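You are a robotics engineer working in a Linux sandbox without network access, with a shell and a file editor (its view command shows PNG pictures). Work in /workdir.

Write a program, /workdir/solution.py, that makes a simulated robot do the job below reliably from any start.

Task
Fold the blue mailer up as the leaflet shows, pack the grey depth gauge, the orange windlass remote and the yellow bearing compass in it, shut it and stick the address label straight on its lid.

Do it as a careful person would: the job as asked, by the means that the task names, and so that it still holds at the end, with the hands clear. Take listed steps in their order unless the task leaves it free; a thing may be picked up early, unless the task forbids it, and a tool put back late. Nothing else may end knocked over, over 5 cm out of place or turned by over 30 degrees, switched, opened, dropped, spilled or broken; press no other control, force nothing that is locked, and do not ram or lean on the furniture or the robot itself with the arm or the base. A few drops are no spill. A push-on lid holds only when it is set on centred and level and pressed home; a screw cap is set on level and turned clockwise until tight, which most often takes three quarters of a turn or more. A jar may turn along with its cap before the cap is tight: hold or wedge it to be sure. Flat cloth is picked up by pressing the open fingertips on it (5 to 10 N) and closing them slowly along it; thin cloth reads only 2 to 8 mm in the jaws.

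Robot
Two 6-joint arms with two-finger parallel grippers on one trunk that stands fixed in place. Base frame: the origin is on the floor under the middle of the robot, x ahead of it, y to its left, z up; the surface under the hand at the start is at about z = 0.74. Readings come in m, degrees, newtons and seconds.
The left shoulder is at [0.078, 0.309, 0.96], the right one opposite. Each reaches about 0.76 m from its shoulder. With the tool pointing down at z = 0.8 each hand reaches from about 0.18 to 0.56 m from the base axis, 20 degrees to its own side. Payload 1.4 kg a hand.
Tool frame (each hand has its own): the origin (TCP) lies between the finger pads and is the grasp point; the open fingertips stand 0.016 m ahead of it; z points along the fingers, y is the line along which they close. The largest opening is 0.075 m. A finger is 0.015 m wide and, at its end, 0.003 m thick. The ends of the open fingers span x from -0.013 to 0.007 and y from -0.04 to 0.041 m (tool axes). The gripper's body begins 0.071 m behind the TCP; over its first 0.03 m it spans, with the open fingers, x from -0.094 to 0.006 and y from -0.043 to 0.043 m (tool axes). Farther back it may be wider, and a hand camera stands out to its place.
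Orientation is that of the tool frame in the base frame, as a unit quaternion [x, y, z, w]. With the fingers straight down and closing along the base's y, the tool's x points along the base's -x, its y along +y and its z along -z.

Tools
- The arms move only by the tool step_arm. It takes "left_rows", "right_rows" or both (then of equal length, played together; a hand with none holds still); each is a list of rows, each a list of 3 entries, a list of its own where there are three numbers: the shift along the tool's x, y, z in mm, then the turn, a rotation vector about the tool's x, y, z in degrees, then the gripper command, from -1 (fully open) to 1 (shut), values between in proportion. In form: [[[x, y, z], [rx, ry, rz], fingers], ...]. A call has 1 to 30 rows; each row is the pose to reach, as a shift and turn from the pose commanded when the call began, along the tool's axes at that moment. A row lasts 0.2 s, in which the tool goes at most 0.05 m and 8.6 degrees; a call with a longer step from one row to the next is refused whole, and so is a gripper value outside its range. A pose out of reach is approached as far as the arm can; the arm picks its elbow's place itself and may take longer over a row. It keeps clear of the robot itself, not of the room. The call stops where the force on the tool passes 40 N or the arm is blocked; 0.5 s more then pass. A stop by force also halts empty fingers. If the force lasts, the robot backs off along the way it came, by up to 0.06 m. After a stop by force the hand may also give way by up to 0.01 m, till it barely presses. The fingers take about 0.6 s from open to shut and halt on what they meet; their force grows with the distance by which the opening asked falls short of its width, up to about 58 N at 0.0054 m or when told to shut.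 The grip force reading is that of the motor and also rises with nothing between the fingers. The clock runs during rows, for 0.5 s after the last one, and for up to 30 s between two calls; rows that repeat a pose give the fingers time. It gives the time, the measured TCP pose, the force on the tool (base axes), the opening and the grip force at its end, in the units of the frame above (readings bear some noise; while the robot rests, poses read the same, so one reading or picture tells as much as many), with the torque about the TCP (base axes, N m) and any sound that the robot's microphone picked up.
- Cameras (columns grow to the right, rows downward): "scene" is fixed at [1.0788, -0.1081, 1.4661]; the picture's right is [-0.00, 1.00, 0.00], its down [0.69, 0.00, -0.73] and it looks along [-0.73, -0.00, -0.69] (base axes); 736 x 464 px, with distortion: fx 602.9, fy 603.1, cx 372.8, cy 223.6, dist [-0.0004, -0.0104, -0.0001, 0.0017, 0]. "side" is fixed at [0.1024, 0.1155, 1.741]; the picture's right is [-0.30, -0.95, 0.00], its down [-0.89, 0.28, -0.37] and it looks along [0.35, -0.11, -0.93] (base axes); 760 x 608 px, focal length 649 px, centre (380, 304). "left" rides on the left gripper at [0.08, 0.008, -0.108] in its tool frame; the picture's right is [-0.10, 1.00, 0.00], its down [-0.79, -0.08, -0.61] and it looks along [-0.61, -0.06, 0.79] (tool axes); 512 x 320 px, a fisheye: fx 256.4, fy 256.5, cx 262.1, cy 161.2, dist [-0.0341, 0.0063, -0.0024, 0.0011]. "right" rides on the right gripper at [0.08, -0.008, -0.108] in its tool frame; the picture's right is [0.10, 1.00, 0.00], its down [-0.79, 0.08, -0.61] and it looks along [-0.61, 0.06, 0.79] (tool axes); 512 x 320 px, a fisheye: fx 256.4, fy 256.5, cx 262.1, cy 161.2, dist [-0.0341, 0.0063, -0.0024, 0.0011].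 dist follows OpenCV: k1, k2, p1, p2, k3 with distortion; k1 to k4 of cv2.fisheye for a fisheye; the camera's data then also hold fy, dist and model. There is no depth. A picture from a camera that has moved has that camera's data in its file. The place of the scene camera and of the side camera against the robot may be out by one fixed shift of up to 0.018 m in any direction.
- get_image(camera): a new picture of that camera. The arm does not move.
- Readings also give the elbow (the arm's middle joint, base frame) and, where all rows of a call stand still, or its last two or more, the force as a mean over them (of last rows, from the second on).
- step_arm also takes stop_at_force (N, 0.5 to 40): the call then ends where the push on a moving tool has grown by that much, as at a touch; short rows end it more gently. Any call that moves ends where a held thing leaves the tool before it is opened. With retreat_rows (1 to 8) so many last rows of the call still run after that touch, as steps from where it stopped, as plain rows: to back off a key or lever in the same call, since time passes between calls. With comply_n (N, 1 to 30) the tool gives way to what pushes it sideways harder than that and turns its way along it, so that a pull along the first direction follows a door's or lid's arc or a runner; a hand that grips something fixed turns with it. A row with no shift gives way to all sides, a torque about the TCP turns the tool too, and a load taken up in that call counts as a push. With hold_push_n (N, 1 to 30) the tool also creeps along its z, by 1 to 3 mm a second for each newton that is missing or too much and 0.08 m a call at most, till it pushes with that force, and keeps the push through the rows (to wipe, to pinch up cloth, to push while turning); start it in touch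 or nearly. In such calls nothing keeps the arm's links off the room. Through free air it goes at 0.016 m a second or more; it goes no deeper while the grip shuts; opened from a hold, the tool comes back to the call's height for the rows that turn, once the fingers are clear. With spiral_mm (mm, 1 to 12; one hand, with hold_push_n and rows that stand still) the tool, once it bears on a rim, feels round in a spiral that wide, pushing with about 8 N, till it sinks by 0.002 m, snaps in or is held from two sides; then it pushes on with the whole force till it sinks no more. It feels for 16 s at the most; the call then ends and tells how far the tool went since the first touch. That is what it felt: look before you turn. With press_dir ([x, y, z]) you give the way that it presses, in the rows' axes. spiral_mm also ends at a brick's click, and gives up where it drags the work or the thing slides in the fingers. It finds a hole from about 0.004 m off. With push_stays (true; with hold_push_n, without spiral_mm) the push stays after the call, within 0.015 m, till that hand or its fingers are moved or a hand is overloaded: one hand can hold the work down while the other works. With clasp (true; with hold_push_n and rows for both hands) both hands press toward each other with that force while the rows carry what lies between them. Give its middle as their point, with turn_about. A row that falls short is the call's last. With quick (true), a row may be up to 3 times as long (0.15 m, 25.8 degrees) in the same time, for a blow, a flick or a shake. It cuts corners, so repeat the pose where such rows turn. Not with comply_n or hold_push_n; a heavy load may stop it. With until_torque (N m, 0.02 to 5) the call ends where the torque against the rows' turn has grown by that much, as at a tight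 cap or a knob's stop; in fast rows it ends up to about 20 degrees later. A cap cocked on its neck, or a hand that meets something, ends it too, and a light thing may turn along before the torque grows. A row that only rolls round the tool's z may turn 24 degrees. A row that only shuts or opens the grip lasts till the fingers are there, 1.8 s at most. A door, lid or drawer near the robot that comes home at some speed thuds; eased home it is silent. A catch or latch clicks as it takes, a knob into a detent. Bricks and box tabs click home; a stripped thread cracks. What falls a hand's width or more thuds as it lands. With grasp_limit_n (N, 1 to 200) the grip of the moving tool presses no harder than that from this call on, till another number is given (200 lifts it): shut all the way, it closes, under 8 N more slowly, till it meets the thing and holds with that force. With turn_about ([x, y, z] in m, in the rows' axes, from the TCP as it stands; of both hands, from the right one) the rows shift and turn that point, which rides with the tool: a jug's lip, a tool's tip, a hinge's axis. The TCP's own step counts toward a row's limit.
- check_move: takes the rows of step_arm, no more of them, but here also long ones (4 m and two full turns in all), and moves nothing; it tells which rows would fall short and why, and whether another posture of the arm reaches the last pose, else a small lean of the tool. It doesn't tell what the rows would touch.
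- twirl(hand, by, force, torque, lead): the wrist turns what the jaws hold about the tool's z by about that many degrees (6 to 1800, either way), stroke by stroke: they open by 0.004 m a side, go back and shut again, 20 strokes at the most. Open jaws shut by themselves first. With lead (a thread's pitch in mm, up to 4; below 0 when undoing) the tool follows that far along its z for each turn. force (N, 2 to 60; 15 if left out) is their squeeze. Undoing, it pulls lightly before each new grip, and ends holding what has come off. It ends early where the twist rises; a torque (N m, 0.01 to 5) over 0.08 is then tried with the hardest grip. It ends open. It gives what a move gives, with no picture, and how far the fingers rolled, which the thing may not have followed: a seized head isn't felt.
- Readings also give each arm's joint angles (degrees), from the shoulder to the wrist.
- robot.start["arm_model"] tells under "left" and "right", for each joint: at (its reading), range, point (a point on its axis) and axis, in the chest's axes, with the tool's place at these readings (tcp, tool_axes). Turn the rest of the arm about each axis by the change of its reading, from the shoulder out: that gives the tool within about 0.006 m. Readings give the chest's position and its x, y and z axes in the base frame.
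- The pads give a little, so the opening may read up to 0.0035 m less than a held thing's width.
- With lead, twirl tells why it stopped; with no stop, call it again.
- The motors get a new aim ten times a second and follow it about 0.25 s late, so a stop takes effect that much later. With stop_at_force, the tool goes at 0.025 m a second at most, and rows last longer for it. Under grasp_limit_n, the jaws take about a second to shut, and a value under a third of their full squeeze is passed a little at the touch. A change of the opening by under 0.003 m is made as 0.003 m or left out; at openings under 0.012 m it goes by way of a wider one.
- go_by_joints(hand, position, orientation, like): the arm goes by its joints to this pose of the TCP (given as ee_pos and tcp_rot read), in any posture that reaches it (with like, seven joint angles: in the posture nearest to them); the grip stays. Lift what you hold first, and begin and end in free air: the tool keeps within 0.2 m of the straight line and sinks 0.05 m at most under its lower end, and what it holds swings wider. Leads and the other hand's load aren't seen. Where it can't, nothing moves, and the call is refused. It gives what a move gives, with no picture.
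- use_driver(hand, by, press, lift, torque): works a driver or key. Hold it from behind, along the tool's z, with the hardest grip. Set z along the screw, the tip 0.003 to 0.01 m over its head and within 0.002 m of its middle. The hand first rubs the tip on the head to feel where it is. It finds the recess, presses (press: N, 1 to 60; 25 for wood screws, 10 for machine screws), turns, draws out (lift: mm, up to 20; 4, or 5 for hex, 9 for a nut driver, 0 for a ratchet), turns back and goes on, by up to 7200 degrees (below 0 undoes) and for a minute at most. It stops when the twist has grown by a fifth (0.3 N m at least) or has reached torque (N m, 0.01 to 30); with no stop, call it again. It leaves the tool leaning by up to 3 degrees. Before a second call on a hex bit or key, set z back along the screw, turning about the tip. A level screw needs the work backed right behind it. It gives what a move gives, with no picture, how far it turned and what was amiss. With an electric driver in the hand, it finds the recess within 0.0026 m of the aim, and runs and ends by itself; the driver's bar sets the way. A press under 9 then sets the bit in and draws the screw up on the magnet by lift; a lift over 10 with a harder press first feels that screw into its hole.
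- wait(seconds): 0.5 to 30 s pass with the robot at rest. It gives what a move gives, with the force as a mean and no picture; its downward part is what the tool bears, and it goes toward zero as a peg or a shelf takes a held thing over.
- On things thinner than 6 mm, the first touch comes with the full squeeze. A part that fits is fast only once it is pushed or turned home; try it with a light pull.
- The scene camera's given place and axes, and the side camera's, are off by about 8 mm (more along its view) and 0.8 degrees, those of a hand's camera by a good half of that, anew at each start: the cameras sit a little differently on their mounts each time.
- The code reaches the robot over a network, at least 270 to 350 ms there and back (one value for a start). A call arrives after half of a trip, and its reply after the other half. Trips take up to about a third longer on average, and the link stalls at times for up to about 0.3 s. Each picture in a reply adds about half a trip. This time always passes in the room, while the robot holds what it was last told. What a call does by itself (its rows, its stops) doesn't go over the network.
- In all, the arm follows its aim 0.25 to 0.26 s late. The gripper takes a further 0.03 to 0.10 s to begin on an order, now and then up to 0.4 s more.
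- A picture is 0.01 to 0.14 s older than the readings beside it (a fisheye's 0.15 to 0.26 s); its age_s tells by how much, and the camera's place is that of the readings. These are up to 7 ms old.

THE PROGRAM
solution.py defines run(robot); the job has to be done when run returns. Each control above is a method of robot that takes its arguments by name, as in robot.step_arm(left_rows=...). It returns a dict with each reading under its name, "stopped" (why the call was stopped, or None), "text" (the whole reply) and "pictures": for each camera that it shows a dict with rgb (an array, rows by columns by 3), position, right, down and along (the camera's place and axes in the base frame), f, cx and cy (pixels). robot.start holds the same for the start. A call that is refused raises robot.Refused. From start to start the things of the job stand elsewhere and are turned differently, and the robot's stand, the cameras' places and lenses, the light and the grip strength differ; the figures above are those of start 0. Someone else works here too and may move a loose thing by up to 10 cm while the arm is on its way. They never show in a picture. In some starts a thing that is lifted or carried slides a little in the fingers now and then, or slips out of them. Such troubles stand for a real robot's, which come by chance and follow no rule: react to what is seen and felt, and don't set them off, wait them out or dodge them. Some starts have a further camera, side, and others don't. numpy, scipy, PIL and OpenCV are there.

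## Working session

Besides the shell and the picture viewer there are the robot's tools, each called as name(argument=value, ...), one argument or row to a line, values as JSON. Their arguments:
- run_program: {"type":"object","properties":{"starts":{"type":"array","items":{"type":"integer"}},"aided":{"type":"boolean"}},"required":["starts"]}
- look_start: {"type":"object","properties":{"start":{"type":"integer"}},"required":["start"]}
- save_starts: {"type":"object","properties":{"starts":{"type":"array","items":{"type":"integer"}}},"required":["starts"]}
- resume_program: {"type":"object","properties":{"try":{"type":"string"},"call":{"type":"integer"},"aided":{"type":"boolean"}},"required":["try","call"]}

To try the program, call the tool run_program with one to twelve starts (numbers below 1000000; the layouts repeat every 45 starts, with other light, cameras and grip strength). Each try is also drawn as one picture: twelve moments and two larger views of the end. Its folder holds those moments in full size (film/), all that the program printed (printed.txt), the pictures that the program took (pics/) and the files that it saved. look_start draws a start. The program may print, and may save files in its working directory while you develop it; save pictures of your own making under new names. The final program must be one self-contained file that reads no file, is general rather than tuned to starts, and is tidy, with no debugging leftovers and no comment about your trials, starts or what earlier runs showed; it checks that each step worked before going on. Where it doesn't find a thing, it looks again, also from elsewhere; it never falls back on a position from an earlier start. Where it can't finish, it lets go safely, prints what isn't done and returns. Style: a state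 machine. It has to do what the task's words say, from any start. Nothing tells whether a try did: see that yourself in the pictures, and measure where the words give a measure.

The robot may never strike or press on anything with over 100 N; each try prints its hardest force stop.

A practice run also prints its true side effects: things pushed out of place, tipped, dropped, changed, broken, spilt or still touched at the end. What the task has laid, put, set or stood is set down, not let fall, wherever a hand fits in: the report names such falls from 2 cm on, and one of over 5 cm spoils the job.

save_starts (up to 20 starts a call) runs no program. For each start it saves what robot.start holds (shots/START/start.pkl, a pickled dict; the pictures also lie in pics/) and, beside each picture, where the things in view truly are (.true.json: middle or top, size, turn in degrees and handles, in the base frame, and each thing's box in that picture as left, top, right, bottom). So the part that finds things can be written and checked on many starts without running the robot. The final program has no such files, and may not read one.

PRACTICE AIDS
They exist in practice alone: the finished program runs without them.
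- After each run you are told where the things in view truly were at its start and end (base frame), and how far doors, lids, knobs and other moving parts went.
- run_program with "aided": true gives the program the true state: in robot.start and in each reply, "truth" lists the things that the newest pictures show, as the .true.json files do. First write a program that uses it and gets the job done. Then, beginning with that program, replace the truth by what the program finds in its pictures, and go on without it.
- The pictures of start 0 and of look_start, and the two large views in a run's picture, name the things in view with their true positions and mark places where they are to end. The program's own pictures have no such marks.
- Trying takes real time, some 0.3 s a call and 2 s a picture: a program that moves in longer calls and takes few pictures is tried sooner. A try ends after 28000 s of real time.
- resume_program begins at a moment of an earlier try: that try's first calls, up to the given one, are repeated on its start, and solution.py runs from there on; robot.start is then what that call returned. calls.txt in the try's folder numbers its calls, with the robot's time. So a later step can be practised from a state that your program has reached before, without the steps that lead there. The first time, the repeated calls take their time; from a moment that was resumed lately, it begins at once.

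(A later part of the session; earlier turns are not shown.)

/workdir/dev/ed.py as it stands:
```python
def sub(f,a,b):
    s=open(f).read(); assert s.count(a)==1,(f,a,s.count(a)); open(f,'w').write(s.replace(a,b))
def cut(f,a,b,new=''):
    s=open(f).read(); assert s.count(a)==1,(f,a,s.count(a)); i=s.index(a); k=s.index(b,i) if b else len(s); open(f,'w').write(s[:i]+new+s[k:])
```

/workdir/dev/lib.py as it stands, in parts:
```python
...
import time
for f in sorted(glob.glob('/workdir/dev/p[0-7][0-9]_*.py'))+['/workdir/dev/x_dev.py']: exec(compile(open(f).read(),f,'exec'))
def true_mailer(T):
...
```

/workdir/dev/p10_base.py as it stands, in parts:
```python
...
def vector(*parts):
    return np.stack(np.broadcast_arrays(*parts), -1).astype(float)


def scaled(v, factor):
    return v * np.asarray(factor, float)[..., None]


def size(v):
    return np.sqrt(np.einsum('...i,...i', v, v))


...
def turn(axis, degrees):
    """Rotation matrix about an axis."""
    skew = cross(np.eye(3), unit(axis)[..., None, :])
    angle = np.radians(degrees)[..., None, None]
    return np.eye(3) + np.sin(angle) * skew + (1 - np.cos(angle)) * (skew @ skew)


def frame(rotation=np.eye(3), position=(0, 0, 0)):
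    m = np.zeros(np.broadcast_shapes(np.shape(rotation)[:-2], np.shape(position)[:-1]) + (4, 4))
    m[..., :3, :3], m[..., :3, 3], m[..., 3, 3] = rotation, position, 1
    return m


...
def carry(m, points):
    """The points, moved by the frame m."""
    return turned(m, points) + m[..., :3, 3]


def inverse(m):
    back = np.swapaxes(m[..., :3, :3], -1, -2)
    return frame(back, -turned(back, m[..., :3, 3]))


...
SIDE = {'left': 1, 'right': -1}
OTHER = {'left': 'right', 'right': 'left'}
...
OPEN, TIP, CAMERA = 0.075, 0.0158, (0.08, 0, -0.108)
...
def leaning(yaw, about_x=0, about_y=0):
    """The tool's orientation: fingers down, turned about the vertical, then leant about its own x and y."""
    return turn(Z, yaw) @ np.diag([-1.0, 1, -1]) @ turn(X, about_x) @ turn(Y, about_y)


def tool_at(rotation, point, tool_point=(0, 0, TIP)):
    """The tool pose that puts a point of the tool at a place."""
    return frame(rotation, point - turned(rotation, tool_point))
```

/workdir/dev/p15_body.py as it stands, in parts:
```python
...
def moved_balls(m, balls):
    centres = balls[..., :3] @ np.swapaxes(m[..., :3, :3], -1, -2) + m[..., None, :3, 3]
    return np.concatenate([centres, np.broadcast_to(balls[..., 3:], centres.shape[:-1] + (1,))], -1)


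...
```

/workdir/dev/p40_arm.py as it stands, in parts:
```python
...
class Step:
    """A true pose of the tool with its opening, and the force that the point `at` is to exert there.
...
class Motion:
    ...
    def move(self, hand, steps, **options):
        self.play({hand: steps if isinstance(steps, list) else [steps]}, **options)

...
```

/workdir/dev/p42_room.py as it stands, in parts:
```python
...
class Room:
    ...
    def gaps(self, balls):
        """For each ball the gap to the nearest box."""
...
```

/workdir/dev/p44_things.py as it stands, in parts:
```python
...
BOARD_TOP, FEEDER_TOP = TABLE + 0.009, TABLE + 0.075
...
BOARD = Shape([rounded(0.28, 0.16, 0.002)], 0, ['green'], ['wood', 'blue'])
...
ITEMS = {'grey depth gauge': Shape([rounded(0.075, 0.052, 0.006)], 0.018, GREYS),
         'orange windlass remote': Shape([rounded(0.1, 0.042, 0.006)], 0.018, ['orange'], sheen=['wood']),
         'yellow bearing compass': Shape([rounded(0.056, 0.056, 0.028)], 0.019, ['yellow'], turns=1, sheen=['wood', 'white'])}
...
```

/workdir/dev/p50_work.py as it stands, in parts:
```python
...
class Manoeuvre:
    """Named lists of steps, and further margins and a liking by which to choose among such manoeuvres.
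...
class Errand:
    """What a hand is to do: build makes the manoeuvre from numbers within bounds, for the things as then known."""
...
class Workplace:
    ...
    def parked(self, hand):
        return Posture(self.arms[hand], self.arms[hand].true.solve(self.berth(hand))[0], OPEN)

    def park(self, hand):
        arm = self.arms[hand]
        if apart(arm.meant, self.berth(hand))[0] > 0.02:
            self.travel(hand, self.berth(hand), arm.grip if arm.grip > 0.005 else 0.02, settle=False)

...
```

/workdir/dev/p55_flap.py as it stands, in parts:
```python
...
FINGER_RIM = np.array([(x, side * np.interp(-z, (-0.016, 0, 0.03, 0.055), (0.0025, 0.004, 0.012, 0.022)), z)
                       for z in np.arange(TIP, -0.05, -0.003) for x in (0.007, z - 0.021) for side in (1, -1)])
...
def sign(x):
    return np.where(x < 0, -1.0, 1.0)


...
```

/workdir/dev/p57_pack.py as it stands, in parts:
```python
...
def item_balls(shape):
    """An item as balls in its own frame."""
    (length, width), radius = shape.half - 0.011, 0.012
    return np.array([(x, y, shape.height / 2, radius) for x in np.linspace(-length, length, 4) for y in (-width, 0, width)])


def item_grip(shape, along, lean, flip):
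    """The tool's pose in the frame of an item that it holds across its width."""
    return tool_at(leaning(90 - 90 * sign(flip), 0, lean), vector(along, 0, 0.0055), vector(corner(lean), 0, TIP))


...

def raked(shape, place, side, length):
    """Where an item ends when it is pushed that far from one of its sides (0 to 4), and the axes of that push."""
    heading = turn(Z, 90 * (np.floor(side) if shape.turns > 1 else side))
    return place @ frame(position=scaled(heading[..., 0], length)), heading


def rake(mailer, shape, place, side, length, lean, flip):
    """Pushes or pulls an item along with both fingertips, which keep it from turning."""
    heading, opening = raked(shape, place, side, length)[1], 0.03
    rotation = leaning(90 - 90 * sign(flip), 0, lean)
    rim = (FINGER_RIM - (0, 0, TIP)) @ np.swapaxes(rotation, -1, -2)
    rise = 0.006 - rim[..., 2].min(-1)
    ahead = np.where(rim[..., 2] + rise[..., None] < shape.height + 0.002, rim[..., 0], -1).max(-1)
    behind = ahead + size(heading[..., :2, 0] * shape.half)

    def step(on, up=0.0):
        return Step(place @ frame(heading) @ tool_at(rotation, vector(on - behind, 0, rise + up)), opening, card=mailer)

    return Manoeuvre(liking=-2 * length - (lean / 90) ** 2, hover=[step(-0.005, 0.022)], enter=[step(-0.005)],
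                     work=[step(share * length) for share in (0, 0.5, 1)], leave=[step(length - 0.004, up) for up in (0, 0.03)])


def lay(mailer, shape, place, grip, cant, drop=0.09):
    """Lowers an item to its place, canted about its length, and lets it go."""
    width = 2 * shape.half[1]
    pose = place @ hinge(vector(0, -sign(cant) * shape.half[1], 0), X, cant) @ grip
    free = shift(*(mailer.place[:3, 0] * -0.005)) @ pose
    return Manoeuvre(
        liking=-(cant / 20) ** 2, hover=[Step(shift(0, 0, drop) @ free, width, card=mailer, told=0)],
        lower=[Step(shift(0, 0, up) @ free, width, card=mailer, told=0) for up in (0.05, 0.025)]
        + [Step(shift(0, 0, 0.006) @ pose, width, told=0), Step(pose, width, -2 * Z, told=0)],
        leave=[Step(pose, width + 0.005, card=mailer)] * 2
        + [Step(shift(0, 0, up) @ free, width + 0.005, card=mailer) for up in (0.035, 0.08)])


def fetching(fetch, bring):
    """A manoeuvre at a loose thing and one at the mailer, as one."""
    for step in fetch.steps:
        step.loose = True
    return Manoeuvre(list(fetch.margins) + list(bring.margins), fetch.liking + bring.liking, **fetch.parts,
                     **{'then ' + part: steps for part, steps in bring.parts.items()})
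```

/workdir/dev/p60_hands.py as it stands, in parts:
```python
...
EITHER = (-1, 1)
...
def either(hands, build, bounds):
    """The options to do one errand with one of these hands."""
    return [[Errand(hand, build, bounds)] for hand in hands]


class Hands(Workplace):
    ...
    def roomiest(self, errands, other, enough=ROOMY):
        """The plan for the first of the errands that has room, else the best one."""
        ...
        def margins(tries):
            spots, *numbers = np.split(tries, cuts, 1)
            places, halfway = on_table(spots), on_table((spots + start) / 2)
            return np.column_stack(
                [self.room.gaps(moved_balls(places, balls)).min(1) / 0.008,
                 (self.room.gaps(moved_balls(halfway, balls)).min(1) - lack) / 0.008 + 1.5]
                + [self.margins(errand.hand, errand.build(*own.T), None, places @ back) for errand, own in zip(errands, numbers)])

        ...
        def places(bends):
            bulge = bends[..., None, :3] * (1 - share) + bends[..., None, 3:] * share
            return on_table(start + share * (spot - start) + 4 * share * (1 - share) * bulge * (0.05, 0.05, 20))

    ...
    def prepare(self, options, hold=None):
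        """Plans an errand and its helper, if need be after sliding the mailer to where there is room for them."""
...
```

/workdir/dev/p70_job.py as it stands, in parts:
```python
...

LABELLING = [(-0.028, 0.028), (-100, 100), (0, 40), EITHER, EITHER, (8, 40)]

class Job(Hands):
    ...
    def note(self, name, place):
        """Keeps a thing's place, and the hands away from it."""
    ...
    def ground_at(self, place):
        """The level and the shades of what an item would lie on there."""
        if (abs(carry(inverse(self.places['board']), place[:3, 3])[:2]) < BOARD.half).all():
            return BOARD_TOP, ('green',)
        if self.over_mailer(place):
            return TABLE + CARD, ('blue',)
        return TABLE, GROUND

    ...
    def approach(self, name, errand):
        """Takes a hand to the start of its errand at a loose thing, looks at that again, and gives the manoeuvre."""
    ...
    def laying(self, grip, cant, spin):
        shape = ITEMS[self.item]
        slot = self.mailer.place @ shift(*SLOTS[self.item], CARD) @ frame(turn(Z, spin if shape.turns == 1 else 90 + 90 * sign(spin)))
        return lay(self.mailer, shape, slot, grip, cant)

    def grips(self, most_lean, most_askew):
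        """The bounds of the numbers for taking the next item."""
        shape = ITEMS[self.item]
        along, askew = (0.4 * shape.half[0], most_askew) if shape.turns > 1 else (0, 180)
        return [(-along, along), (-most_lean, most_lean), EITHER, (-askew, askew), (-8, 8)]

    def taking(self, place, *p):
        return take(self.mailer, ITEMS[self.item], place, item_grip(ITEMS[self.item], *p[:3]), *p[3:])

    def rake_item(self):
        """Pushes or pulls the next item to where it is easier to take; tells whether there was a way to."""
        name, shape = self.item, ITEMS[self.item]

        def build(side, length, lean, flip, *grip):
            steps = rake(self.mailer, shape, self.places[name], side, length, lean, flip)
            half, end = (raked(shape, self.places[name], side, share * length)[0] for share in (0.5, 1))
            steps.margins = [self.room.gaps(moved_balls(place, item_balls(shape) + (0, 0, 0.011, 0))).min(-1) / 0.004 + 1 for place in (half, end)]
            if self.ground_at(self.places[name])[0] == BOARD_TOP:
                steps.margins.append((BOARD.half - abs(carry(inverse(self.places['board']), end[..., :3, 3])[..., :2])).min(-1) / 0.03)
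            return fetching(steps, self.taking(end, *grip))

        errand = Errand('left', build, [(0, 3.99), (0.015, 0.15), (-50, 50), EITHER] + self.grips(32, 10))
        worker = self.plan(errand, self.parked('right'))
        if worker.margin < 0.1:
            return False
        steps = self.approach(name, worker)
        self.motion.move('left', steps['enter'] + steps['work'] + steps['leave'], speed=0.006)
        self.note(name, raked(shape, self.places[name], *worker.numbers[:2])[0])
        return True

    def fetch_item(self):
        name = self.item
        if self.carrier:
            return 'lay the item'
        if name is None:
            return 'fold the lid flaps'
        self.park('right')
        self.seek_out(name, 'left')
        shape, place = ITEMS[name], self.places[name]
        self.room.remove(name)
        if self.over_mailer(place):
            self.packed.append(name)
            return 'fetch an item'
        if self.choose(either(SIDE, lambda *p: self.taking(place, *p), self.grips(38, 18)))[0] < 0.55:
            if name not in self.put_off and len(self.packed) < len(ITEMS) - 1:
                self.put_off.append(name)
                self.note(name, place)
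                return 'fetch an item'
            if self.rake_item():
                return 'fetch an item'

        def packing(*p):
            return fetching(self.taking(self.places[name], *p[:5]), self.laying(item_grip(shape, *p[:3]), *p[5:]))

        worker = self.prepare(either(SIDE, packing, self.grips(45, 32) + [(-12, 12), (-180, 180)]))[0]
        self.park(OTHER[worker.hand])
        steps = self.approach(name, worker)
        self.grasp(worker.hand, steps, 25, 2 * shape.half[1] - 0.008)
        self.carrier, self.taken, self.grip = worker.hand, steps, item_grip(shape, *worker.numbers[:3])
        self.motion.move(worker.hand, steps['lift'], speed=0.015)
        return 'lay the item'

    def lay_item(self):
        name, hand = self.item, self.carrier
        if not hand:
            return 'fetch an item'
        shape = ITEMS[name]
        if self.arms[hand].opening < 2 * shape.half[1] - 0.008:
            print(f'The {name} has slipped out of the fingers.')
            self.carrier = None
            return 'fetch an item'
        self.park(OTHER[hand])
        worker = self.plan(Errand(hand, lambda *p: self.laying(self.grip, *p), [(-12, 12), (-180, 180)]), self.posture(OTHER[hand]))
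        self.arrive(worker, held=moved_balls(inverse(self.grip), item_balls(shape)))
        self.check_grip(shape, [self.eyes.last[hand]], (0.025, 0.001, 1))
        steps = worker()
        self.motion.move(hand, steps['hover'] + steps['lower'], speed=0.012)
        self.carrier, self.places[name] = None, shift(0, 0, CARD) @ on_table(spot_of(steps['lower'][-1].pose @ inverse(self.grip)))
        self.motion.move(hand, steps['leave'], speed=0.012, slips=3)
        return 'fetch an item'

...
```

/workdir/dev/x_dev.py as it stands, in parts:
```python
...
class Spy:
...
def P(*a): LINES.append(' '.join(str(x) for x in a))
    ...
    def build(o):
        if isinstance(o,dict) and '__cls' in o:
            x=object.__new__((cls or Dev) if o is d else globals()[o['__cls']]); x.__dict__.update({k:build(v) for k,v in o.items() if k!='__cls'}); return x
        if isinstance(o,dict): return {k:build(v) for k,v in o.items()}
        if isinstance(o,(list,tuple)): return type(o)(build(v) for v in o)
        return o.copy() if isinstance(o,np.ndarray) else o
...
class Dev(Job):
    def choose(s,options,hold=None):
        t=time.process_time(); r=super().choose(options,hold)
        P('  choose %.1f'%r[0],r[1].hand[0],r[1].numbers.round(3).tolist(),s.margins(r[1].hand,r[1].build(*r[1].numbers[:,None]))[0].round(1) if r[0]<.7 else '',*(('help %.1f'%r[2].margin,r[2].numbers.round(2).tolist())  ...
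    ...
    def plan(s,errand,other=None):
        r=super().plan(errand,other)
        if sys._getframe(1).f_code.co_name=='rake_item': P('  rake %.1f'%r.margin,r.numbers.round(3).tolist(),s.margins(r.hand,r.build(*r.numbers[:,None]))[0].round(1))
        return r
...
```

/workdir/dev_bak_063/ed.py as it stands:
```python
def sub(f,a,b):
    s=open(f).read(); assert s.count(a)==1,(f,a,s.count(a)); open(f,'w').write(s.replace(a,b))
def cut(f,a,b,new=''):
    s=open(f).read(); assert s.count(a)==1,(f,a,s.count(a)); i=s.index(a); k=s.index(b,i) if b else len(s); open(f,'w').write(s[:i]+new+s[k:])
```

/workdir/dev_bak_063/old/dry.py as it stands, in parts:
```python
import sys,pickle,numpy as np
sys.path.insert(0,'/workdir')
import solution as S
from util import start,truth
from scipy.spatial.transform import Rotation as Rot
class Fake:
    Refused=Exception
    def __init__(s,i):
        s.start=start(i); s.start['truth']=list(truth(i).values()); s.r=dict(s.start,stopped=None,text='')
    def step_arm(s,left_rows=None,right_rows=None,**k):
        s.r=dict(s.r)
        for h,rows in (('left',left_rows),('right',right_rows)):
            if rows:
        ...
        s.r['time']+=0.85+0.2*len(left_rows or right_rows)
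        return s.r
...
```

```bash
cd /workdir/dev; export OMP_NUM_THREADS=1 OPENBLAS_NUM_THREADS=1; python3 - <<'EOF'
from ed import *
f='p70_job.py'
cut(f,"    def grips(self","    def taking(self",'''    def grips(self, askew, leans=None):
        """The bounds of the numbers for taking the next item; by default with a lean at which it is easily laid in."""
        shape = ITEMS[self.item]
        along, askew, easy = (0.4 * shape.half[0], askew, (-40, -25)) if shape.turns > 1 else (0, 180, (-45, -41))
        return [(-along, along), leans or easy, EITHER, (-askew, askew), (-8, 8)]

''')
sub(f,"self.grips(32, 10))","self.grips(8))")
sub(f,"self.grips(45, 32) +","self.grips(28, (-45, 45)) +")
cut(f,"        if self.choose(either(SIDE, lambda *p: self.taking(place","        def packing(*p):",'''        if self.choose(either(SIDE, lambda *p: self.taking(place, *p), self.grips(18)))[0] < 0.55:
            can_wait = len(self.packed) < len(ITEMS) - 1 and self.put_off.count(name) < 2
            if (name in self.put_off or not can_wait) and self.rake_item():
                return 'fetch an item'
            if can_wait:
                self.put_off.append(name)
                self.note(name, place)
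                return 'fetch an item'

''')
EOF
time python3 dry.py "range(45)" "fold the lid flaps" x | tr '\n' ';' | sed 's/fold the lid flaps//g'; for i in $(seq 0 44); do echo -n "$i: "; grep -E "rake|choose|SETB" dry/$i.txt | awk '{printf "%s%s%s ", ($1=="rake"?"RAKE":""), $2, ($3=="r"?"r":"")}'; echo; done
```

```text
0  calls 41 slides 0 cpu 10 [];1  calls 49 slides 0 cpu 13 [];2  calls 47 slides 0 cpu 12 [];3  calls 41 slides 0 cpu 9 [];4  calls 53 slides 0 cpu 16 [];5  calls 40 slides 0 cpu 9 [];6  calls 43 slides 0 cpu 9 [];7  calls 42 slides 0 cpu 10 [];8  calls 42 slides 0 cpu 11 [];9  calls 40 slides 0 cpu 8 [];10  calls 48 slides 0 cpu 13 [];11  calls 51 slides 0 cpu 15 [];12  calls 48 slides 0 cpu 14 [];13  calls 52 slides 0 cpu 18 [];14  calls 46 slides 0 cpu 13 [];15  calls 46 slides 1 cpu 15 [];16  calls 41 slides 0 cpu 11 [];17  calls 60 slides 0 cpu 28 ['37 fetch an item: there is no room for the hands'];18  calls 47 slides 0 cpu 12 [];19  calls 41 slides 0 cpu 9 [];20  calls 48 slides 0 cpu 11 [];21  calls 41 slides 0 cpu 10 [];22  calls 42 slides 0 cpu 10 [];23  calls 42 slides 0 cpu 10 [];24  calls 40 slides 0 cpu 9 [];25  calls 42 slides 0 cpu 10 [];26  calls 41 slides 0 cpu 10 [];27  calls 46 slides 0 cpu 11 [];28  calls 47 slides 1 cpu 17 [];29  calls 43 slides 0 cpu 9 [];30  calls 49 slides 0 cpu 12 [];31  calls 59 slides 0 cpu 28 ['4 fetch an item: no free way for the right hand', '7 fetch an item: no free way for the right hand', '12 fetch an item: no free way for the right hand'];32  calls 46 slides 0 cpu 11 [];33  calls 54 slides 0 cpu 17 [];34  calls 45 slides 0 cpu 11 [];35  calls 41 slides 0 cpu 11 [];36 fetch an item calls 59 slides 0 cpu 75 ['39 fetch an item: there is no room for the hands', '44 fetch an item: there is no room for the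 hands', '48 fetch an item: there is no room for the hands', '51 fetch an item: there is no room for the hands', '55 fetch an item: there is no room for the hands', '59 fetch an item: there is no room for the hands'];37  calls 43 slides 0 cpu 9 [];38  calls 43 slides 0 cpu 9 [];39  calls 41 slides 0 cpu 8 [];40  calls 42 slides 0 cpu 9 [];41  calls 48 slides 0 cpu 14 [];42  calls 40 slides 0 cpu 10 [];43  calls 43 slides 0 cpu 10 [];44  calls 47 slides 0 cpu 11 [];0: 0.8 0.7 0.9 0.8 0.9 0.9 
1: 0.2 0.9 0.9 0.9 0.7r 0.2 RAKE0.9 0.9 0.9 
2: 0.9 0.8 0.5 0.9 0.8r 0.5 RAKE0.9 0.9 0.9 
3: 0.9 0.9 0.9 0.9 0.9 0.6 
4: -2.2 0.4 0.9 0.7 -2.2 RAKE-1.5 0.5 RAKE0.9 0.9 0.9 -2.2 RAKE0.8 0.9 0.9 
5: 0.9 0.8 0.9 0.9 0.9 0.7 
6: 0.9 0.9 0.9 0.9 0.9 0.6 
7: 0.9 0.8 0.9 0.9 0.9 0.7 
8: 0.9 0.9 0.9 0.9 0.9 0.6 
9: 0.9 0.9 0.9 0.8 0.9 0.8 
10: 0.3 0.9 0.9 0.9 0.7r 0.3 RAKE0.9 0.9 0.8 
11: -3.3 0.2 0.9 0.9 -3.4 RAKE-1.5 0.2 RAKE0.9 0.9 0.9 -2.8 RAKE0.6 0.9 0.9 
12: -0.8 0.9 0.9 0.9 0.8r -0.8 RAKE0.9 0.9 0.8 
13: -2.3 0.0 0.9 0.8 -2.2 RAKE-1.5 0.0 RAKE0.5 0.7 0.7 -2.2 RAKE0.7 0.9 0.6 
14: 0.5 0.9 0.9 0.9 0.7 0.5 RAKE0.9 0.9 0.9 
15: 0.9 0.4 1.3 0.8 0.9 0.8 0.9 0.9 
16: 0.9 0.9 0.9 0.9 0.9 0.7 
17: -2.6 0.0 0.9 0.7r -2.4 RAKE-2.0 0.0 RAKE0.6 0.9 0.8 -2.3 RAKE0.0 -1.4 37 -2.3 RAKE0.6 0.9 0.7 
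18: 0.9 0.9 0.4 0.9 0.9r 0.4 RAKE0.9 0.9 0.9 
19: 0.9 0.8 0.9 0.9 0.9 0.7 
20: 0.3 0.9 0.9 0.9 0.7 0.3 RAKE0.9 0.9 0.9 
21: 0.9 0.9 0.9 0.9 0.9 0.8r 
22: 0.9 0.9 0.9 0.9 0.9 0.8r 
23: 0.9 0.9 0.7 0.9 0.9 0.9 
24: 0.9 0.8 0.9 0.7 0.9 0.7 
25: 0.8 0.7r 0.9 0.9 0.9 0.7 
26: 0.8 0.6 0.9 0.9 0.9 0.8 
27: -0.0 0.7 0.9r 0.9 0.8 -0.0 RAKE0.8 0.9 0.7 
28: 0.6 0.4 1.4 0.3 0.9 0.9 0.9 0.8 
29: 0.7 0.9 0.9 0.7 0.9 0.7 
30: -0.4 0.9 0.9 0.9 0.8r -0.4 RAKE0.9 0.9 0.8 
31: 0.9r 0.7r 4 0.9r 0.7r 7 0.9r 0.7r 12 0.9r 0.7r 0.3 0.9 0.7 0.3 RAKE0.5 1.0 0.9 
32: 0.4 0.9 0.9 0.9 0.7 0.5 RAKE0.9 0.9 0.8 
33: -2.4 -0.1 0.9 0.7 -2.3 RAKE-2.0 -0.1 RAKE0.1 0.9 0.9r -2.3 RAKE0.3 0.7 0.6 
34: 0.9 0.7r 0.9 0.9r 0.9 0.9 
35: 0.9 0.5 0.9 0.9 0.9 0.6 
36: -4.0 -0.2 0.9 0.7r -3.9 RAKE-2.0 -0.2 RAKE0.9 0.9 0.9 -3.2 RAKE-0.2 -1.6 39 -3.1 RAKE-0.2 -1.6 44 -3.1 RAKE-0.2 -1.6 48 -3.1 RAKE-0.2 -1.6 51 -3.1 RAKE-0.2 -1.6 55 -3.1 RAKE-0.2 -1.6 59 
37: 0.9 0.8 0.9 0.9 0.9 0.6 
38: 0.9 0.9 0.9 0.9 0.9 0.7r 
39: 0.9 0.9 0.9 0.7 0.9 0.7 
40: 0.9 0.8 0.9 0.9 0.9 0.7 
41: 0.4 0.9r 0.9r 0.9 0.9 0.4 RAKE0.9 0.9 0.7 
42: 0.9 0.9 0.9 0.9 0.9 0.8r 
43: 0.9 0.8 0.9 0.9 0.9 0.7 
44: -0.7 0.9 0.9 0.9 0.8 -0.7 RAKE0.9 0.9 0.9 
real	5m14.369s
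user	10m5.953s
sys	0m2.230s
```

```bash
cd /workdir/dev; export OMP_NUM_THREADS=1 OPENBLAS_NUM_THREADS=1; grep -h rake dry/36.txt dry/17.txt dry/33.txt dry/31.txt dry/13.txt | cut -c1-160; grep -E "choose" dry/2.txt dry/18.txt | cut -c1-150 | head -12; sed -n 1,28p p15_body.py
```

```text
  rake -2.0 [3.978, 0.074, -50.0, -0.338, -0.015, -25.0, 0.568, 7.724, 6.68] [-0.2  2.   2.  -2.   1.4  2.   1.7 -1.5  2.5  2.6]
  rake 0.9 [3.728, 0.076, -36.953, -0.889, -0.005, -25.0, -0.438, -5.962, 0.105] [0.9 2.  2.  0.9 2.  2.  3.  3.  2.  3.9]
  rake -0.2 [3.279, 0.138, -50.0, -0.632, 0.015, -33.436, -0.712, -2.854, 3.599] [-0.2  2.   2.   0.3  1.4  2.   3.   3.   2.4  2.8]
  rake -0.2 [3.099, 0.129, -50.0, -0.914, -0.012, -25.0, -0.284, -0.879, 1.812] [-0.2  2.   2.   0.4  1.4  2.   3.   3.   2.4  2.9]
  rake -0.2 [3.871, 0.135, -50.0, -1.0, 0.005, -25.008, -0.488, -4.306, 0.683] [-0.2  2.   2.   0.4  1.4  2.   3.   3.   2.4  2.7]
  rake -0.2 [3.27, 0.136, -50.0, -0.288, 0.013, -26.484, -0.901, -1.328, 2.179] [-0.2  2.   2.   0.4  1.4  2.   3.   3.   2.4  2.8]
  rake -0.2 [3.99, 0.145, -50.0, -0.322, 0.008, -29.484, -0.446, -1.619, 0.707] [-0.2  2.   2.   0.4  1.4  2.   3.   3.   2.4  2.8]
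  rake -0.2 [3.158, 0.131, -50.0, -0.574, -0.012, -25.92, -0.461, -3.635, 0.834] [-0.2  2.   2.   0.4  1.4  2.   3.   3.   2.4  2.8]
  rake -2.0 [3.757, 0.074, -48.921, -1.0, -0.004, -25.0, 0.536, 7.443, 4.088] [ 0.2  2.   2.  -2.   1.6  2.   1.6 -1.5  2.4  2.6]
  rake 0.6 [3.909, 0.074, -27.987, -0.594, -0.018, -26.527, -0.919, -7.845, -1.58] [0.6 2.  2.  0.7 2.  2.  3.  3.  2.  3.8]
  rake 0.0 [3.97, 0.123, -48.364, -0.24, 0.004, -28.887, -0.452, 1.061, 5.426] [0.1 2.  2.  0.  1.7 2.  3.  3.  2.4 2.8]
  rake 0.6 [3.319, 0.132, -49.463, -0.302, -0.012, -28.057, -0.518, -7.569, 1.321] [0.6 2.  2.  0.6 1.5 2.  3.  3.  2.4 2.6]
  rake -2.0 [3.949, 0.075, -48.764, -0.978, -0.007, -25.0, 0.634, 4.015, 4.449] [ 0.3  2.   2.  -2.   1.6  2.   1.5 -1.5  2.5  2.7]
  rake 0.1 [3.886, 0.088, -28.532, -0.708, -0.015, -25.0, -0.759, -8.0, -2.128] [0.1 2.  2.  0.6 2.  2.  3.  3.  1.6 3.8]
  rake 0.3 [3.867, 0.131, -48.024, -0.849, 0.0, -26.497, -0.874, -3.754, 3.69] [0.3 2.  2.  0.3 1.8 2.  3.  3.  2.4 2.8]
  rake 0.5 [2.731, 0.065, -11.239, 0.114, 0.007, -25.852, -0.847, 7.459, -1.919] [0.5 2.  2.  0.5 2.  2.  3.  3.  0.5 3.9]
  rake -1.5 [3.72, 0.078, -44.037, -0.665, 0.009, -27.284, -0.437, -7.752, 8.0] [-0.7  2.   2.  -0.4  2.   2.   1.1 -1.5  2.5  2.6]
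  rake 0.5 [3.913, 0.046, -24.702, -0.248, -0.019, -25.0, -0.815, -8.0, 1.524] [0.5 2.  2.  0.7 2.  2.  3.  3.  2.6 3.8]
  rake 0.7 [3.859, 0.141, -48.947, -0.217, -0.006, -29.253, -0.466, -7.913, 0.782] [0.8 2.  2.  0.7 1.6 2.  3.  3.  2.4 2.6]
dry/2.txt:  choose 0.9 l [-0.01, -25.0, -0.714, -2.375, 0.003]  0s
dry/2.txt:  choose 0.8 l [0.014, -26.108, -0.539, -7.883, 0.127, -10.791, 65.315]  1s
dry/2.txt:  choose 0.5 l [0.02, -25.678, -0.342, -18.0, 2.37] [1.3 2.  2.  0.5 2.  0.5 3.3] 1s
dry/2.txt:  choose 0.9 l [0.0, -41.493, 0.995, 137.066, 0.0]  0s
dry/2.txt:  choose 0.8 r [0.0, -43.373, -0.94, -44.994, -0.107, 8.69, 158.634]  2s
dry/2.txt:  choose 0.5 l [0.018, -26.001, -0.048, -18.0, 2.465] [1.3 2.  2.  0.5 2.  0.5 3.3] 1s
dry/2.txt:  choose 0.9 l [-0.02, -25.0, -0.632, -5.864, -0.055]  0s
dry/2.txt:  choose 0.9 l [0.017, -22.011, -0.033, -8.679, 0.02, -0.244, 93.751]  1s
dry/18.txt:  choose 0.9 l [-0.011, -26.086, -0.651, -1.948, -0.0]  0s
dry/18.txt:  choose 0.9 l [0.014, -26.66, -0.761, -0.43, -0.0, -11.298, 142.976]  1s
dry/18.txt:  choose 0.4 l [-0.018, -25.0, -0.362, 1.463, -3.422] [0.4 2.  2.  0.4 2.  0.4 4.1] 1s
dry/18.txt:  choose 0.9 l [0.0, -41.0, 0.86, 137.816, 0.001]  0s


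# ---------------------------------------------------------------- the robot's shape, as balls (x, y, z, radius)

def row_of_balls(a, b, radius, count):
    return [(*p, radius) for p in np.linspace(a, b, count)]


def finger_balls():
    """One finger in the tool frame, its inner face at y = 0."""
    balls = []
    for z, half in ((0.014, 0.002), (0.009, 0.0022), (0.002, 0.0026), (-0.007, 0.0032), (-0.018, 0.0045),
                    (-0.03, 0.007), (-0.044, 0.01), (-0.058, 0.012)):
        heel = -0.006 - (0.016 - z) if z > -0.04 else -0.075 if z > -0.05 else -0.094
        balls += row_of_balls((0.007 - half, half, z), (heel + 1.4 * half, half, z), half,
                              2 + int((0.007 - heel) / 0.022))
    return np.array(balls)


FINGER = finger_balls()
PALM = np.array(
    [(x, y, -0.083, 0.014) for x in (-0.082, -0.056, -0.032, -0.006) for y in (-0.031, 0, 0.031)]
    + row_of_balls((-0.044, 0, -0.105), (-0.044, 0, -0.175), 0.032, 4)
    + [(-0.083, 0, -0.102, 0.018), (0.088, 0, -0.117, 0.022)]
    + row_of_balls((0, 0, -0.125), (0.06, 0, -0.118), 0.01, 4))
SHUT_HAND = np.vstack([FINGER, FINGER * (1, -1, 1, 1), PALM])
JAW = np.r_[np.ones(len(FINGER)), -np.ones(len(FINGER)), np.zeros(len(PALM))]
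ARM = ((1, np.array(row_of_balls((0, 0, 0), (0, 0, UPPER_ARM), 0.045, 6))),
```

```bash
cd /workdir/dev; export OMP_NUM_THREADS=1 OPENBLAS_NUM_THREADS=1; python3 - <<'EOF'
from ed import *
cut('p57_pack.py',"def rake(mailer","    ahead = np.where",'''def rake(mailer, shape, place, opening, side, length, flip, yaw, *leans):
    """Pushes or pulls an item along with the fingertips; if they are spread, they keep it from turning."""
    heading, rotation = raked(shape, place, side, length)[1], leaning(90 - 90 * sign(flip) + yaw, *leans)
    rim = (FINGER_RIM + np.sign(FINGER_RIM) * Y * opening / 2 - (0, 0, TIP)) @ np.swapaxes(rotation, -1, -2)
    rise = 0.006 - rim[..., 2].min(-1)
''')
sub('p57_pack.py',"liking=-2 * length - (lean / 90) ** 2,","liking=-2 * length - 0.4 * rotation[..., 2, 2],")
f='p70_job.py'
cut(f,"        def build(side, length, lean, flip, *grip):","        if worker.margin < 0.1:\n            return False",'''        def build(opening, side, length, *p):
            steps = rake(self.mailer, shape, self.places[name], opening, side, length, *p[:4])
            half, end = (raked(shape, self.places[name], side, share * length)[0] for share in (0.5, 1))
            steps.margins = [self.room.gaps(moved_balls(place, item_balls(shape) + (0, 0, 0.011, 0))).min(-1) / 0.004 + 1 for place in (half, end)]
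            if self.ground_at(self.places[name])[0] == BOARD_TOP:
                steps.margins.append((BOARD.half - abs(carry(inverse(self.places['board']), end[..., :3, 3])[..., :2])).min(-1) / 0.03)
            return fetching(steps, self.taking(end, *p[4:]))

        errands = [Errand('left', functools.partial(build, opening), [(0, 3.99), (0.015, 0.16), EITHER, *angles] + self.grips(8))
                   for opening, angles in ((0.03, [(-8, 8), (-8, 8), (-50, 50)]), (0, [(-90, 90), (-58, 58), (-45, 45)]))]
        worker = self.roomiest(2 * errands, self.parked('right'), 0.45)
''')
cut(f,"        if self.choose(either(SIDE, lambda *p: self.taking(place","        self.park(OTHER[worker.hand])\n        steps = self.approach(name, worker)\n        self.grasp",'''
        def packing(*p):
            return fetching(self.taking(self.places[name], *p[:5]), self.laying(item_grip(shape, *p[:3]), *p[5:]))

        if all(self.choose(either(SIDE, build, bounds))[0] < 0.55 for build, bounds in (
                (functools.partial(self.taking, place), self.grips(18)), (packing, self.grips(20, (-42, 42)) + LAYING))):
            can_wait = len(self.packed) < len(ITEMS) - 1 and self.put_off.count(name) < 2
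            if (name in self.put_off or not can_wait) and self.rake_item():
                return 'fetch an item'
            if can_wait:
                self.put_off.append(name)
                self.note(name, place)
                return 'fetch an item'
        worker = self.prepare(either(SIDE, packing, self.grips(28, (-45, 45)) + LAYING))[0]
''')
sub(f,"self.laying(self.grip, *p), [(-12, 12), (-180, 180)])","self.laying(self.grip, *p), LAYING)")
sub(f,"LABELLING = [","LAYING = [(-12, 12), (-180, 180)]\nLABELLING = [")
sub('x_dev.py',"sys._getframe(1).f_code.co_name=='rake_item'","sys._getframe(2).f_code.co_name=='rake_item'")
EOF
head -16 p10_base.py
```

```text
import contextlib
import copy
import math
import re

import cv2
import numpy as np
from scipy.optimize import least_squares
from scipy.spatial.transform import Rotation


# ---------------------------------------------------------------- rigid motions
# Most of these also take stacks of vectors, angles or frames.

X, Y, Z = np.eye(3)
```

```bash
cd /workdir/dev; export OMP_NUM_THREADS=1 OPENBLAS_NUM_THREADS=1; sed -i 's/^import math$/import functools\nimport math/' p10_base.py; S="36 17 33 11 4 13 2 18 10 1 27 31"; time python3 dry.py "[$(echo $S | tr ' ' ,)]" "fold the lid flaps" x | tr '\n' ';' | sed 's/fold the lid flaps//g'; echo; for i in $S; do echo -n "$i: "; grep -E "rake|choose|SETB" dry/$i.txt | awk '{printf "%s%s%s ", ($1=="rake"?"RAKE":""), $2, ($3=="r"?"r":"")}'; echo; done; grep -h rake dry/36.txt dry/17.txt | cut -c1-170
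```

```text
36  calls 58 slides 0 cpu 38 ['35 fetch an item: there is no room for the hands'];17  calls 52 slides 0 cpu 26 [];33  calls 54 slides 0 cpu 26 [];11  calls 53 slides 0 cpu 23 [];4  calls 54 slides 0 cpu 24 [];13  calls 56 slides 0 cpu 27 [];2  calls 41 slides 0 cpu 8 [];18  calls 45 slides 0 cpu 13 [];10  calls 44 slides 0 cpu 12 [];1  calls 45 slides 0 cpu 14 [];27  calls 50 slides 0 cpu 14 [];31  calls 65 slides 1 cpu 37 ['4 fetch an item: no free way for the right hand', '7 fetch an item: no free way for the right hand', '12 fetch an item: no free way for the right hand'];
36: -4.0 -2.7 -0.2 -0.1 0.9 0.8 -3.9 -2.8r RAKE-1.5 RAKE-1.5 RAKE-1.5 RAKE-1.5 -0.2 -0.1 RAKE0.9 0.9 0.9 -3.1 -2.2 RAKE-0.0 RAKE-0.1 RAKE-0.0 RAKE0.1 -1.6 35 -3.1 -2.2 RAKE-0.0 RAKE0.6 0.9 0.9 
17: -2.6 -1.6 0.0 -0.0 0.9 0.8 -2.4 -1.7 RAKE-1.5 RAKE-1.5 RAKE-1.5 RAKE-1.5 0.0 -0.0 RAKE0.6 0.8 0.8 -2.3 -1.7 RAKE0.4 RAKE-0.1 RAKE0.6 0.9 0.8 
33: -2.4 -1.6 -0.1 -0.0 0.9 0.9 -2.3 -1.7 RAKE-1.5 RAKE-1.5 RAKE-1.5 RAKE-1.5 -0.1 -0.0 RAKE0.3 RAKE0.4 RAKE0.3 RAKE0.3 0.9 0.8 -2.3 -1.6 RAKE0.4 RAKE-0.0 RAKE0.8 0.9 0.9 
11: -3.3 -2.5 0.2 0.3 0.9 0.8 -3.4 -2.1 RAKE-1.5 RAKE-1.5 RAKE-1.5 RAKE-1.5 0.2 0.3 RAKE0.9 0.9 0.9 -2.6 -1.9 RAKE0.7 0.9 0.9 
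4: -2.2 -1.9 0.4 0.5 0.9 0.8 -2.2 -2.1 RAKE-1.5 RAKE-1.5 RAKE-1.5 RAKE-1.5 0.4 0.5 RAKE0.9 0.9 0.9 -2.2 -1.9 RAKE0.8 0.9 0.9 
13: -2.3 -1.4 0.0 -0.0 0.9 0.8 -2.2 -1.4 RAKE-1.5 RAKE-1.5 RAKE-1.5 RAKE-1.5 0.0 -0.0 RAKE0.4 RAKE0.3 RAKE0.4 RAKE0.5 0.9 0.9 -2.2 -1.4 RAKE0.7 0.9 0.8r 
2: 0.9 0.8 0.5 0.8 0.9 0.9 0.9 
18: 0.9 0.9 0.4 0.5 0.9 0.7 0.4 0.5 RAKE0.9 0.9 0.9 
10: 0.3 0.3 0.9 0.9 0.9 0.9 0.3 0.3 RAKE0.9 0.9 0.9 
1: 0.2 0.3 0.9 0.9 0.9 0.8 0.2 0.3 RAKE0.9 0.9 0.9 
27: -0.0 -0.0 0.7 0.9r 0.9 0.8 -0.0 -0.1 RAKE0.9 0.9 0.8r 
31: 0.9r 0.7r 4 0.9r 0.7r 7 0.9r 0.7r 12 0.9r 0.7r 0.3 -0.1 0.9 0.8 0.4 0.3 RAKE0.1 RAKE0.2 RAKE0.7 0.9 0.3 1.4 0.6 
  rake -1.5 [3.629, 0.16, -0.774, -4.269, 8.0, -50.0, 0.004, -34.872, -0.772, 2.242, 4.269] [ 0.   2.   2.  -1.4  1.5  2.  -1.5  3.   2.2  2.8]
  rake -1.5 [3.99, 0.16, -0.06, 90.0, 39.474, -12.193, -0.006, -28.067, -0.125, 7.562, 6.646] [ 0.   2.   2.  -0.2  2.   1.8 -1.5  3.   2.2  2.6]
  rake -1.5 [3.689, 0.16, -0.884, -3.629, 8.0, -50.0, 0.003, -33.881, -0.855, -4.312, 2.669] [ 0.   2.   2.  -1.4  1.5  1.9 -1.5  3.   2.3  2.7]
  rake -1.5 [3.78, 0.152, 0.618, 48.726, -50.153, 19.821, -0.01, -29.013, -0.817, 5.708, -4.053] [-1.4  2.   2.  -1.1  1.8  2.  -1.5  3.   2.4  2.7]
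  rake 0.9 [3.142, 0.083, -0.477, -7.918, 8.0, -39.45, -0.02, -27.871, -0.122, -6.394, 0.042] [0.9 2.  2.  0.9 2.  2.  3.  3.  1.8 3.9]
  rake -0.0 [3.794, 0.134, -0.795, -5.628, 4.131, -50.0, -0.0, -28.149, -0.735, 3.55, 4.644] [-0.   2.   2.   0.2  1.5  2.   3.   3.   2.4  2.8]
  rake -0.1 [3.641, 0.134, 1.0, 90.0, -51.961, 8.696, -0.007, -28.739, -0.886, -5.495, 1.278] [-0.1  2.   2.  -0.   2.   1.6  3.   3.   2.4  2.7]
  rake -0.0 [3.384, 0.145, -0.433, -2.119, 7.615, -50.0, -0.009, -36.111, -0.378, -3.822, 1.453] [-0.   2.   2.   0.6  1.5  2.   3.   3.   2.4  2.7]
  rake 0.1 [3.612, 0.126, -0.821, 58.941, 40.272, -31.474, -0.007, -32.367, -0.358, -2.796, 5.286] [0.2 2.  2.  0.1 2.  2.  3.  3.  2.4 2.8]
  rake -0.0 [3.214, 0.153, -0.622, 0.609, 8.0, -50.0, -0.015, -25.0, -0.149, 0.183, 0.086] [-0.   2.   2.   0.6  1.5  2.   3.   3.   2.4  2.9]
  rake 0.6 [3.667, 0.16, 0.912, -67.249, 53.864, 8.018, 0.002, -25.776, -0.047, -1.733, 1.547] [0.8 2.  2.  0.6 2.  2.  3.  3.  2.2 2.8]
  rake -1.5 [3.488, 0.16, -1.0, -5.836, 2.791, -49.165, 0.008, -31.553, -0.64, -0.557, 4.135] [-0.   2.   2.  -1.4  1.6  1.6 -1.5  3.   2.1  2.9]
  rake -1.5 [3.99, 0.16, -0.214, 90.0, 41.05, -24.648, -0.0, -26.752, -0.173, 5.292, 8.0] [-0.3  2.   2.  -0.4  2.   1.6 -1.5  3.   2.1  2.7]
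  rake -1.5 [3.604, 0.158, -1.0, -4.41, 5.458, -50.0, 0.001, -33.533, -0.545, -3.74, 0.318] [ 0.3  2.   2.  -1.4  1.5  1.6 -1.5  3.   2.2  2.8]
  rake -1.5 [3.593, 0.103, 0.55, -81.593, 52.107, -10.032, -0.001, -26.048, -0.08, 2.348, 8.0] [ 0.   2.   2.  -0.6  2.   2.  -1.5 -1.5  2.4  2.8]
  rake 0.6 [3.7, 0.051, -0.901, -6.707, 5.301, -24.515, -0.016, -26.587, -0.179, -7.43, 2.202] [0.6 2.  2.  0.6 2.  2.  3.  3.  2.6 3.9]
  rake 0.4 [3.749, 0.16, -0.299, 4.408, -4.608, -50.0, 0.005, -25.0, -0.204, 0.916, -1.142] [0.4 2.  2.  0.6 1.5 2.  3.  3.  2.1 2.9]
  rake -0.1 [3.363, 0.119, -0.137, -17.064, -2.755, -45.0, -0.013, -30.213, -0.237, 4.57, 6.281] [-0.1  2.   2.  -0.1  2.   2.   3.   3.   2.4  2.7]
  rake 0.6 [3.321, 0.151, -0.818, 1.248, 2.903, -49.378, -0.007, -34.412, -0.973, -6.09, 1.244] [0.6 2.  2.  0.7 1.6 1.7 3.  3.  2.3 2.7]
real	2m30.277s
user	4m21.368s
sys	0m0.784s
```

```bash
cd /workdir/dev; export OMP_NUM_THREADS=1 OPENBLAS_NUM_THREADS=1; python3 - <<'EOF'
from ed import *
cut('p57_pack.py',"def raked(shape","def lay(mailer",'''def rake(mailer, shape, place, heading, length, opening, flip, yaw, *leans):
    """Pushes or pulls an item along a heading of its own; fingertips that are spread keep it from turning."""
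    rotation = leaning(90 - 90 * sign(flip) + yaw, *leans)
    rim = (FINGER_RIM + np.sign(FINGER_RIM) * Y * opening / 2 - (0, 0, TIP)) @ np.swapaxes(rotation, -1, -2)
    rise = 0.006 - rim[..., 2].min(-1)
    ahead = np.where(rim[..., 2] + rise[..., None] < shape.height + 0.002, rim[..., 0], -1).max(-1)
    behind = ahead + size(turn(Z, heading)[:2, 0] * shape.half)

    def step(on, up=0.0):
        return Step(place @ frame(turn(Z, heading)) @ tool_at(rotation, vector(on - behind, 0, rise + up)), opening, card=mailer)

    return Manoeuvre(liking=-0.4 * rotation[..., 2, 2], hover=[step(-0.005, 0.022)], enter=[step(-0.005)],
                     work=[step(share * length) for share in (0, 0.5, 1)], leave=[step(length - 0.004, up) for up in (0, 0.03)])


''')
f='p70_job.py'
cut(f,"        def build(opening, side, length, *p):","    def fetch_item(self):",'''        def afterwards(heading, length, *grip):
            half, end = (self.places[name] @ frame(position=scaled(turn(Z, heading)[:, 0], share * length)) for share in (0.5, 1))
            steps = self.taking(end, *grip)
            steps.margins += [self.room.gaps(moved_balls(place, item_balls(shape) + (0, 0, 0.009, 0))).min(-1) / 0.004 for place in (half, end)]
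            if self.ground_at(self.places[name])[0] == BOARD_TOP:
                steps.margins.append((BOARD.half - abs(carry(inverse(self.places['board']), end[..., :3, 3])[..., :2])).min(-1) / 0.03)
            steps.liking = steps.liking - 2 * length
            return steps

        def raking(*p):
            return rake(self.mailer, shape, self.places[name], *p)

        ends = {heading: self.plan(Errand('left', functools.partial(afterwards, heading), [(0.015, 0.16)] + self.grips(8)))
                for heading in range(0, 360, 90 if shape.turns > 1 else 45)}
        errands = [Errand('left', functools.partial(raking, heading, end.numbers[0], opening), bounds)
                   for opening, bounds in RAKING.items() for heading, end in ends.items() if end.margin > 0.55]
        worker = errands and self.roomiest(errands, self.parked('right'), 0.45)
        if not errands or worker.margin < 0.1:
            return False
        steps = self.approach(name, worker)
        self.motion.move('left', steps['enter'] + steps['work'] + steps['leave'], speed=0.006)
        self.note(name, steps['work'][-1].pose @ inverse(steps['work'][0].pose) @ self.places[name])
        return True

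''')
sub(f,"LAYING = [","RAKING = {0.03: [EITHER, (-8, 8), (-8, 8), (-50, 50)], 0.0: [EITHER, (-90, 90), (-58, 58), (-45, 45)]}  # by opening\nLAYING = [")
sub('x_dev.py',"P('  rake %.1f'%r.margin,","P('  rake %.1f'%r.margin,np.round(errand.build.args,3).tolist(),")
EOF
S="36 17 33 11 13 18 27 31"; time python3 dry.py "[$(echo $S | tr ' ' ,)]" "fold the lid flaps" x | tr '\n' ';' | sed 's/fold the lid flaps//g'; echo; for i in $S; do echo -n "$i: "; grep -E "rake|choose|SETB" dry/$i.txt | awk '{printf "%s%s%s ", ($1=="rake"?"RAKE":""), $2, ($3=="r"?"r":"")}'; echo; done; grep -h rake dry/36.txt dry/17.txt dry/18.txt dry/31.txt | cut -c1-170
```

```text
36  calls 55 slides 0 cpu 24 [];17  calls 52 slides 0 cpu 24 [];33 fetch an item calls 69 slides 4 cpu 109 ['28 fetch an item: there is no room for the hands', '39 fetch an item: there is no room for the hands', '50 fetch an item: there is no room for the hands', '54 fetch an item: there is no room for the hands', '57 fetch an item: there is no room for the hands', '69 fetch an item: there is no room for the hands'];11  calls 51 slides 0 cpu 23 [];13  calls 53 slides 0 cpu 24 [];18  calls 45 slides 0 cpu 15 [];27  calls 48 slides 0 cpu 16 [];31  calls 69 slides 1 cpu 41 ['4 fetch an item: no free way for the right hand', '7 fetch an item: no free way for the right hand', '12 fetch an item: no free way for the right hand'];
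36: -4.0 -2.7 -0.2 -0.1 0.9 0.8 -3.9 -2.8r -0.2 -0.0 RAKE1.2 0.9 0.9 -3.1 -2.3 RAKE0.0 RAKE0.9 0.9 0.8 
17: -2.6 -1.6 0.0 -0.0 0.9 0.8 -2.4 -1.7 0.0 -0.0 RAKE0.7 0.9 0.8 -2.3 -1.7 RAKE0.9 0.9 0.7 
33: -2.4 -1.6 -0.1 -0.0 0.9 0.9 -2.3 -1.7 -0.1 -0.1 -2.4 -1.6 -1.4 1.2r -1.4 28 -2.3 -1.9 -1.7 0.9r -1.4 39 -2.3 -1.7 -1.4 0.9 -1.3 50 -2.3 -1.6 -1.5 54 -2.3 -1.6 -1.4 57 -2.3 -1.7 -1.6 0.9r -1.3 69 
11: -3.3 -2.5 0.2 0.3 0.9 0.8 -3.4 -2.1 0.2 0.3 RAKE0.9 0.9 0.9 -2.6 -1.9 RAKE0.7 0.9 0.9 
13: -2.3 -1.4 0.0 -0.0 0.9 0.8 -2.2 -1.4 0.0 -0.0 RAKE0.9 0.9 0.8 -2.2 -1.4 RAKE0.9 0.9 0.8 
18: 0.9 0.9 0.4 0.5 0.9 0.7 0.4 0.5 RAKE1.0 0.9 0.9 
27: -0.0 -0.0 0.7 0.9r 0.9 0.8 -0.0 -0.1 RAKE1.1 0.9 0.8 
31: 0.9r 0.7r 4 0.9r 0.7r 7 0.9r 0.7r 12 0.9r 0.7r 0.3 -0.1 0.9 0.8 0.4 0.3 RAKE1.0 0.9 0.3 1.5 0.6r 
  rake 1.2 [270.0, 0.075, 0.03] [-0.912, -1.796, 5.769, -31.141] [1.6 2.  2.  1.2 2.  2. ]
  rake 0.0 [270.0, 0.155, 0.03] [-0.699, -6.641, 3.866, -50.0] [0.  2.  2.  0.5 1.5 2. ]
  rake 0.9 [270.0, 0.155, 0.0] [0.786, -83.29, 49.111, -6.954] [1.5 2.  2.  0.9 2.  2. ]
  rake 0.7 [0.0, 0.064, 0.03] [0.343, -1.978, -8.0, -9.869] [0.7 2.  2.  0.7 2.  2. ]
  rake 0.9 [270.0, 0.151, 0.03] [-0.46, -7.286, 8.0, -48.99] [0.9 2.  2.  0.9 1.8 2. ]
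  rake 1.0 [90.0, 0.03, 0.03] [0.002, -4.231, 0.881, -3.36] [4.3 2.  2.  1.  2.  2. ]
  rake 1.0 [180.0, 0.048, 0.03] [0.647, -8.0, -5.071, -3.927] [1.6 2.  2.  1.  2.  2. ]
real	2m26.012s
user	4m34.896s
sys	0m1.228s
```

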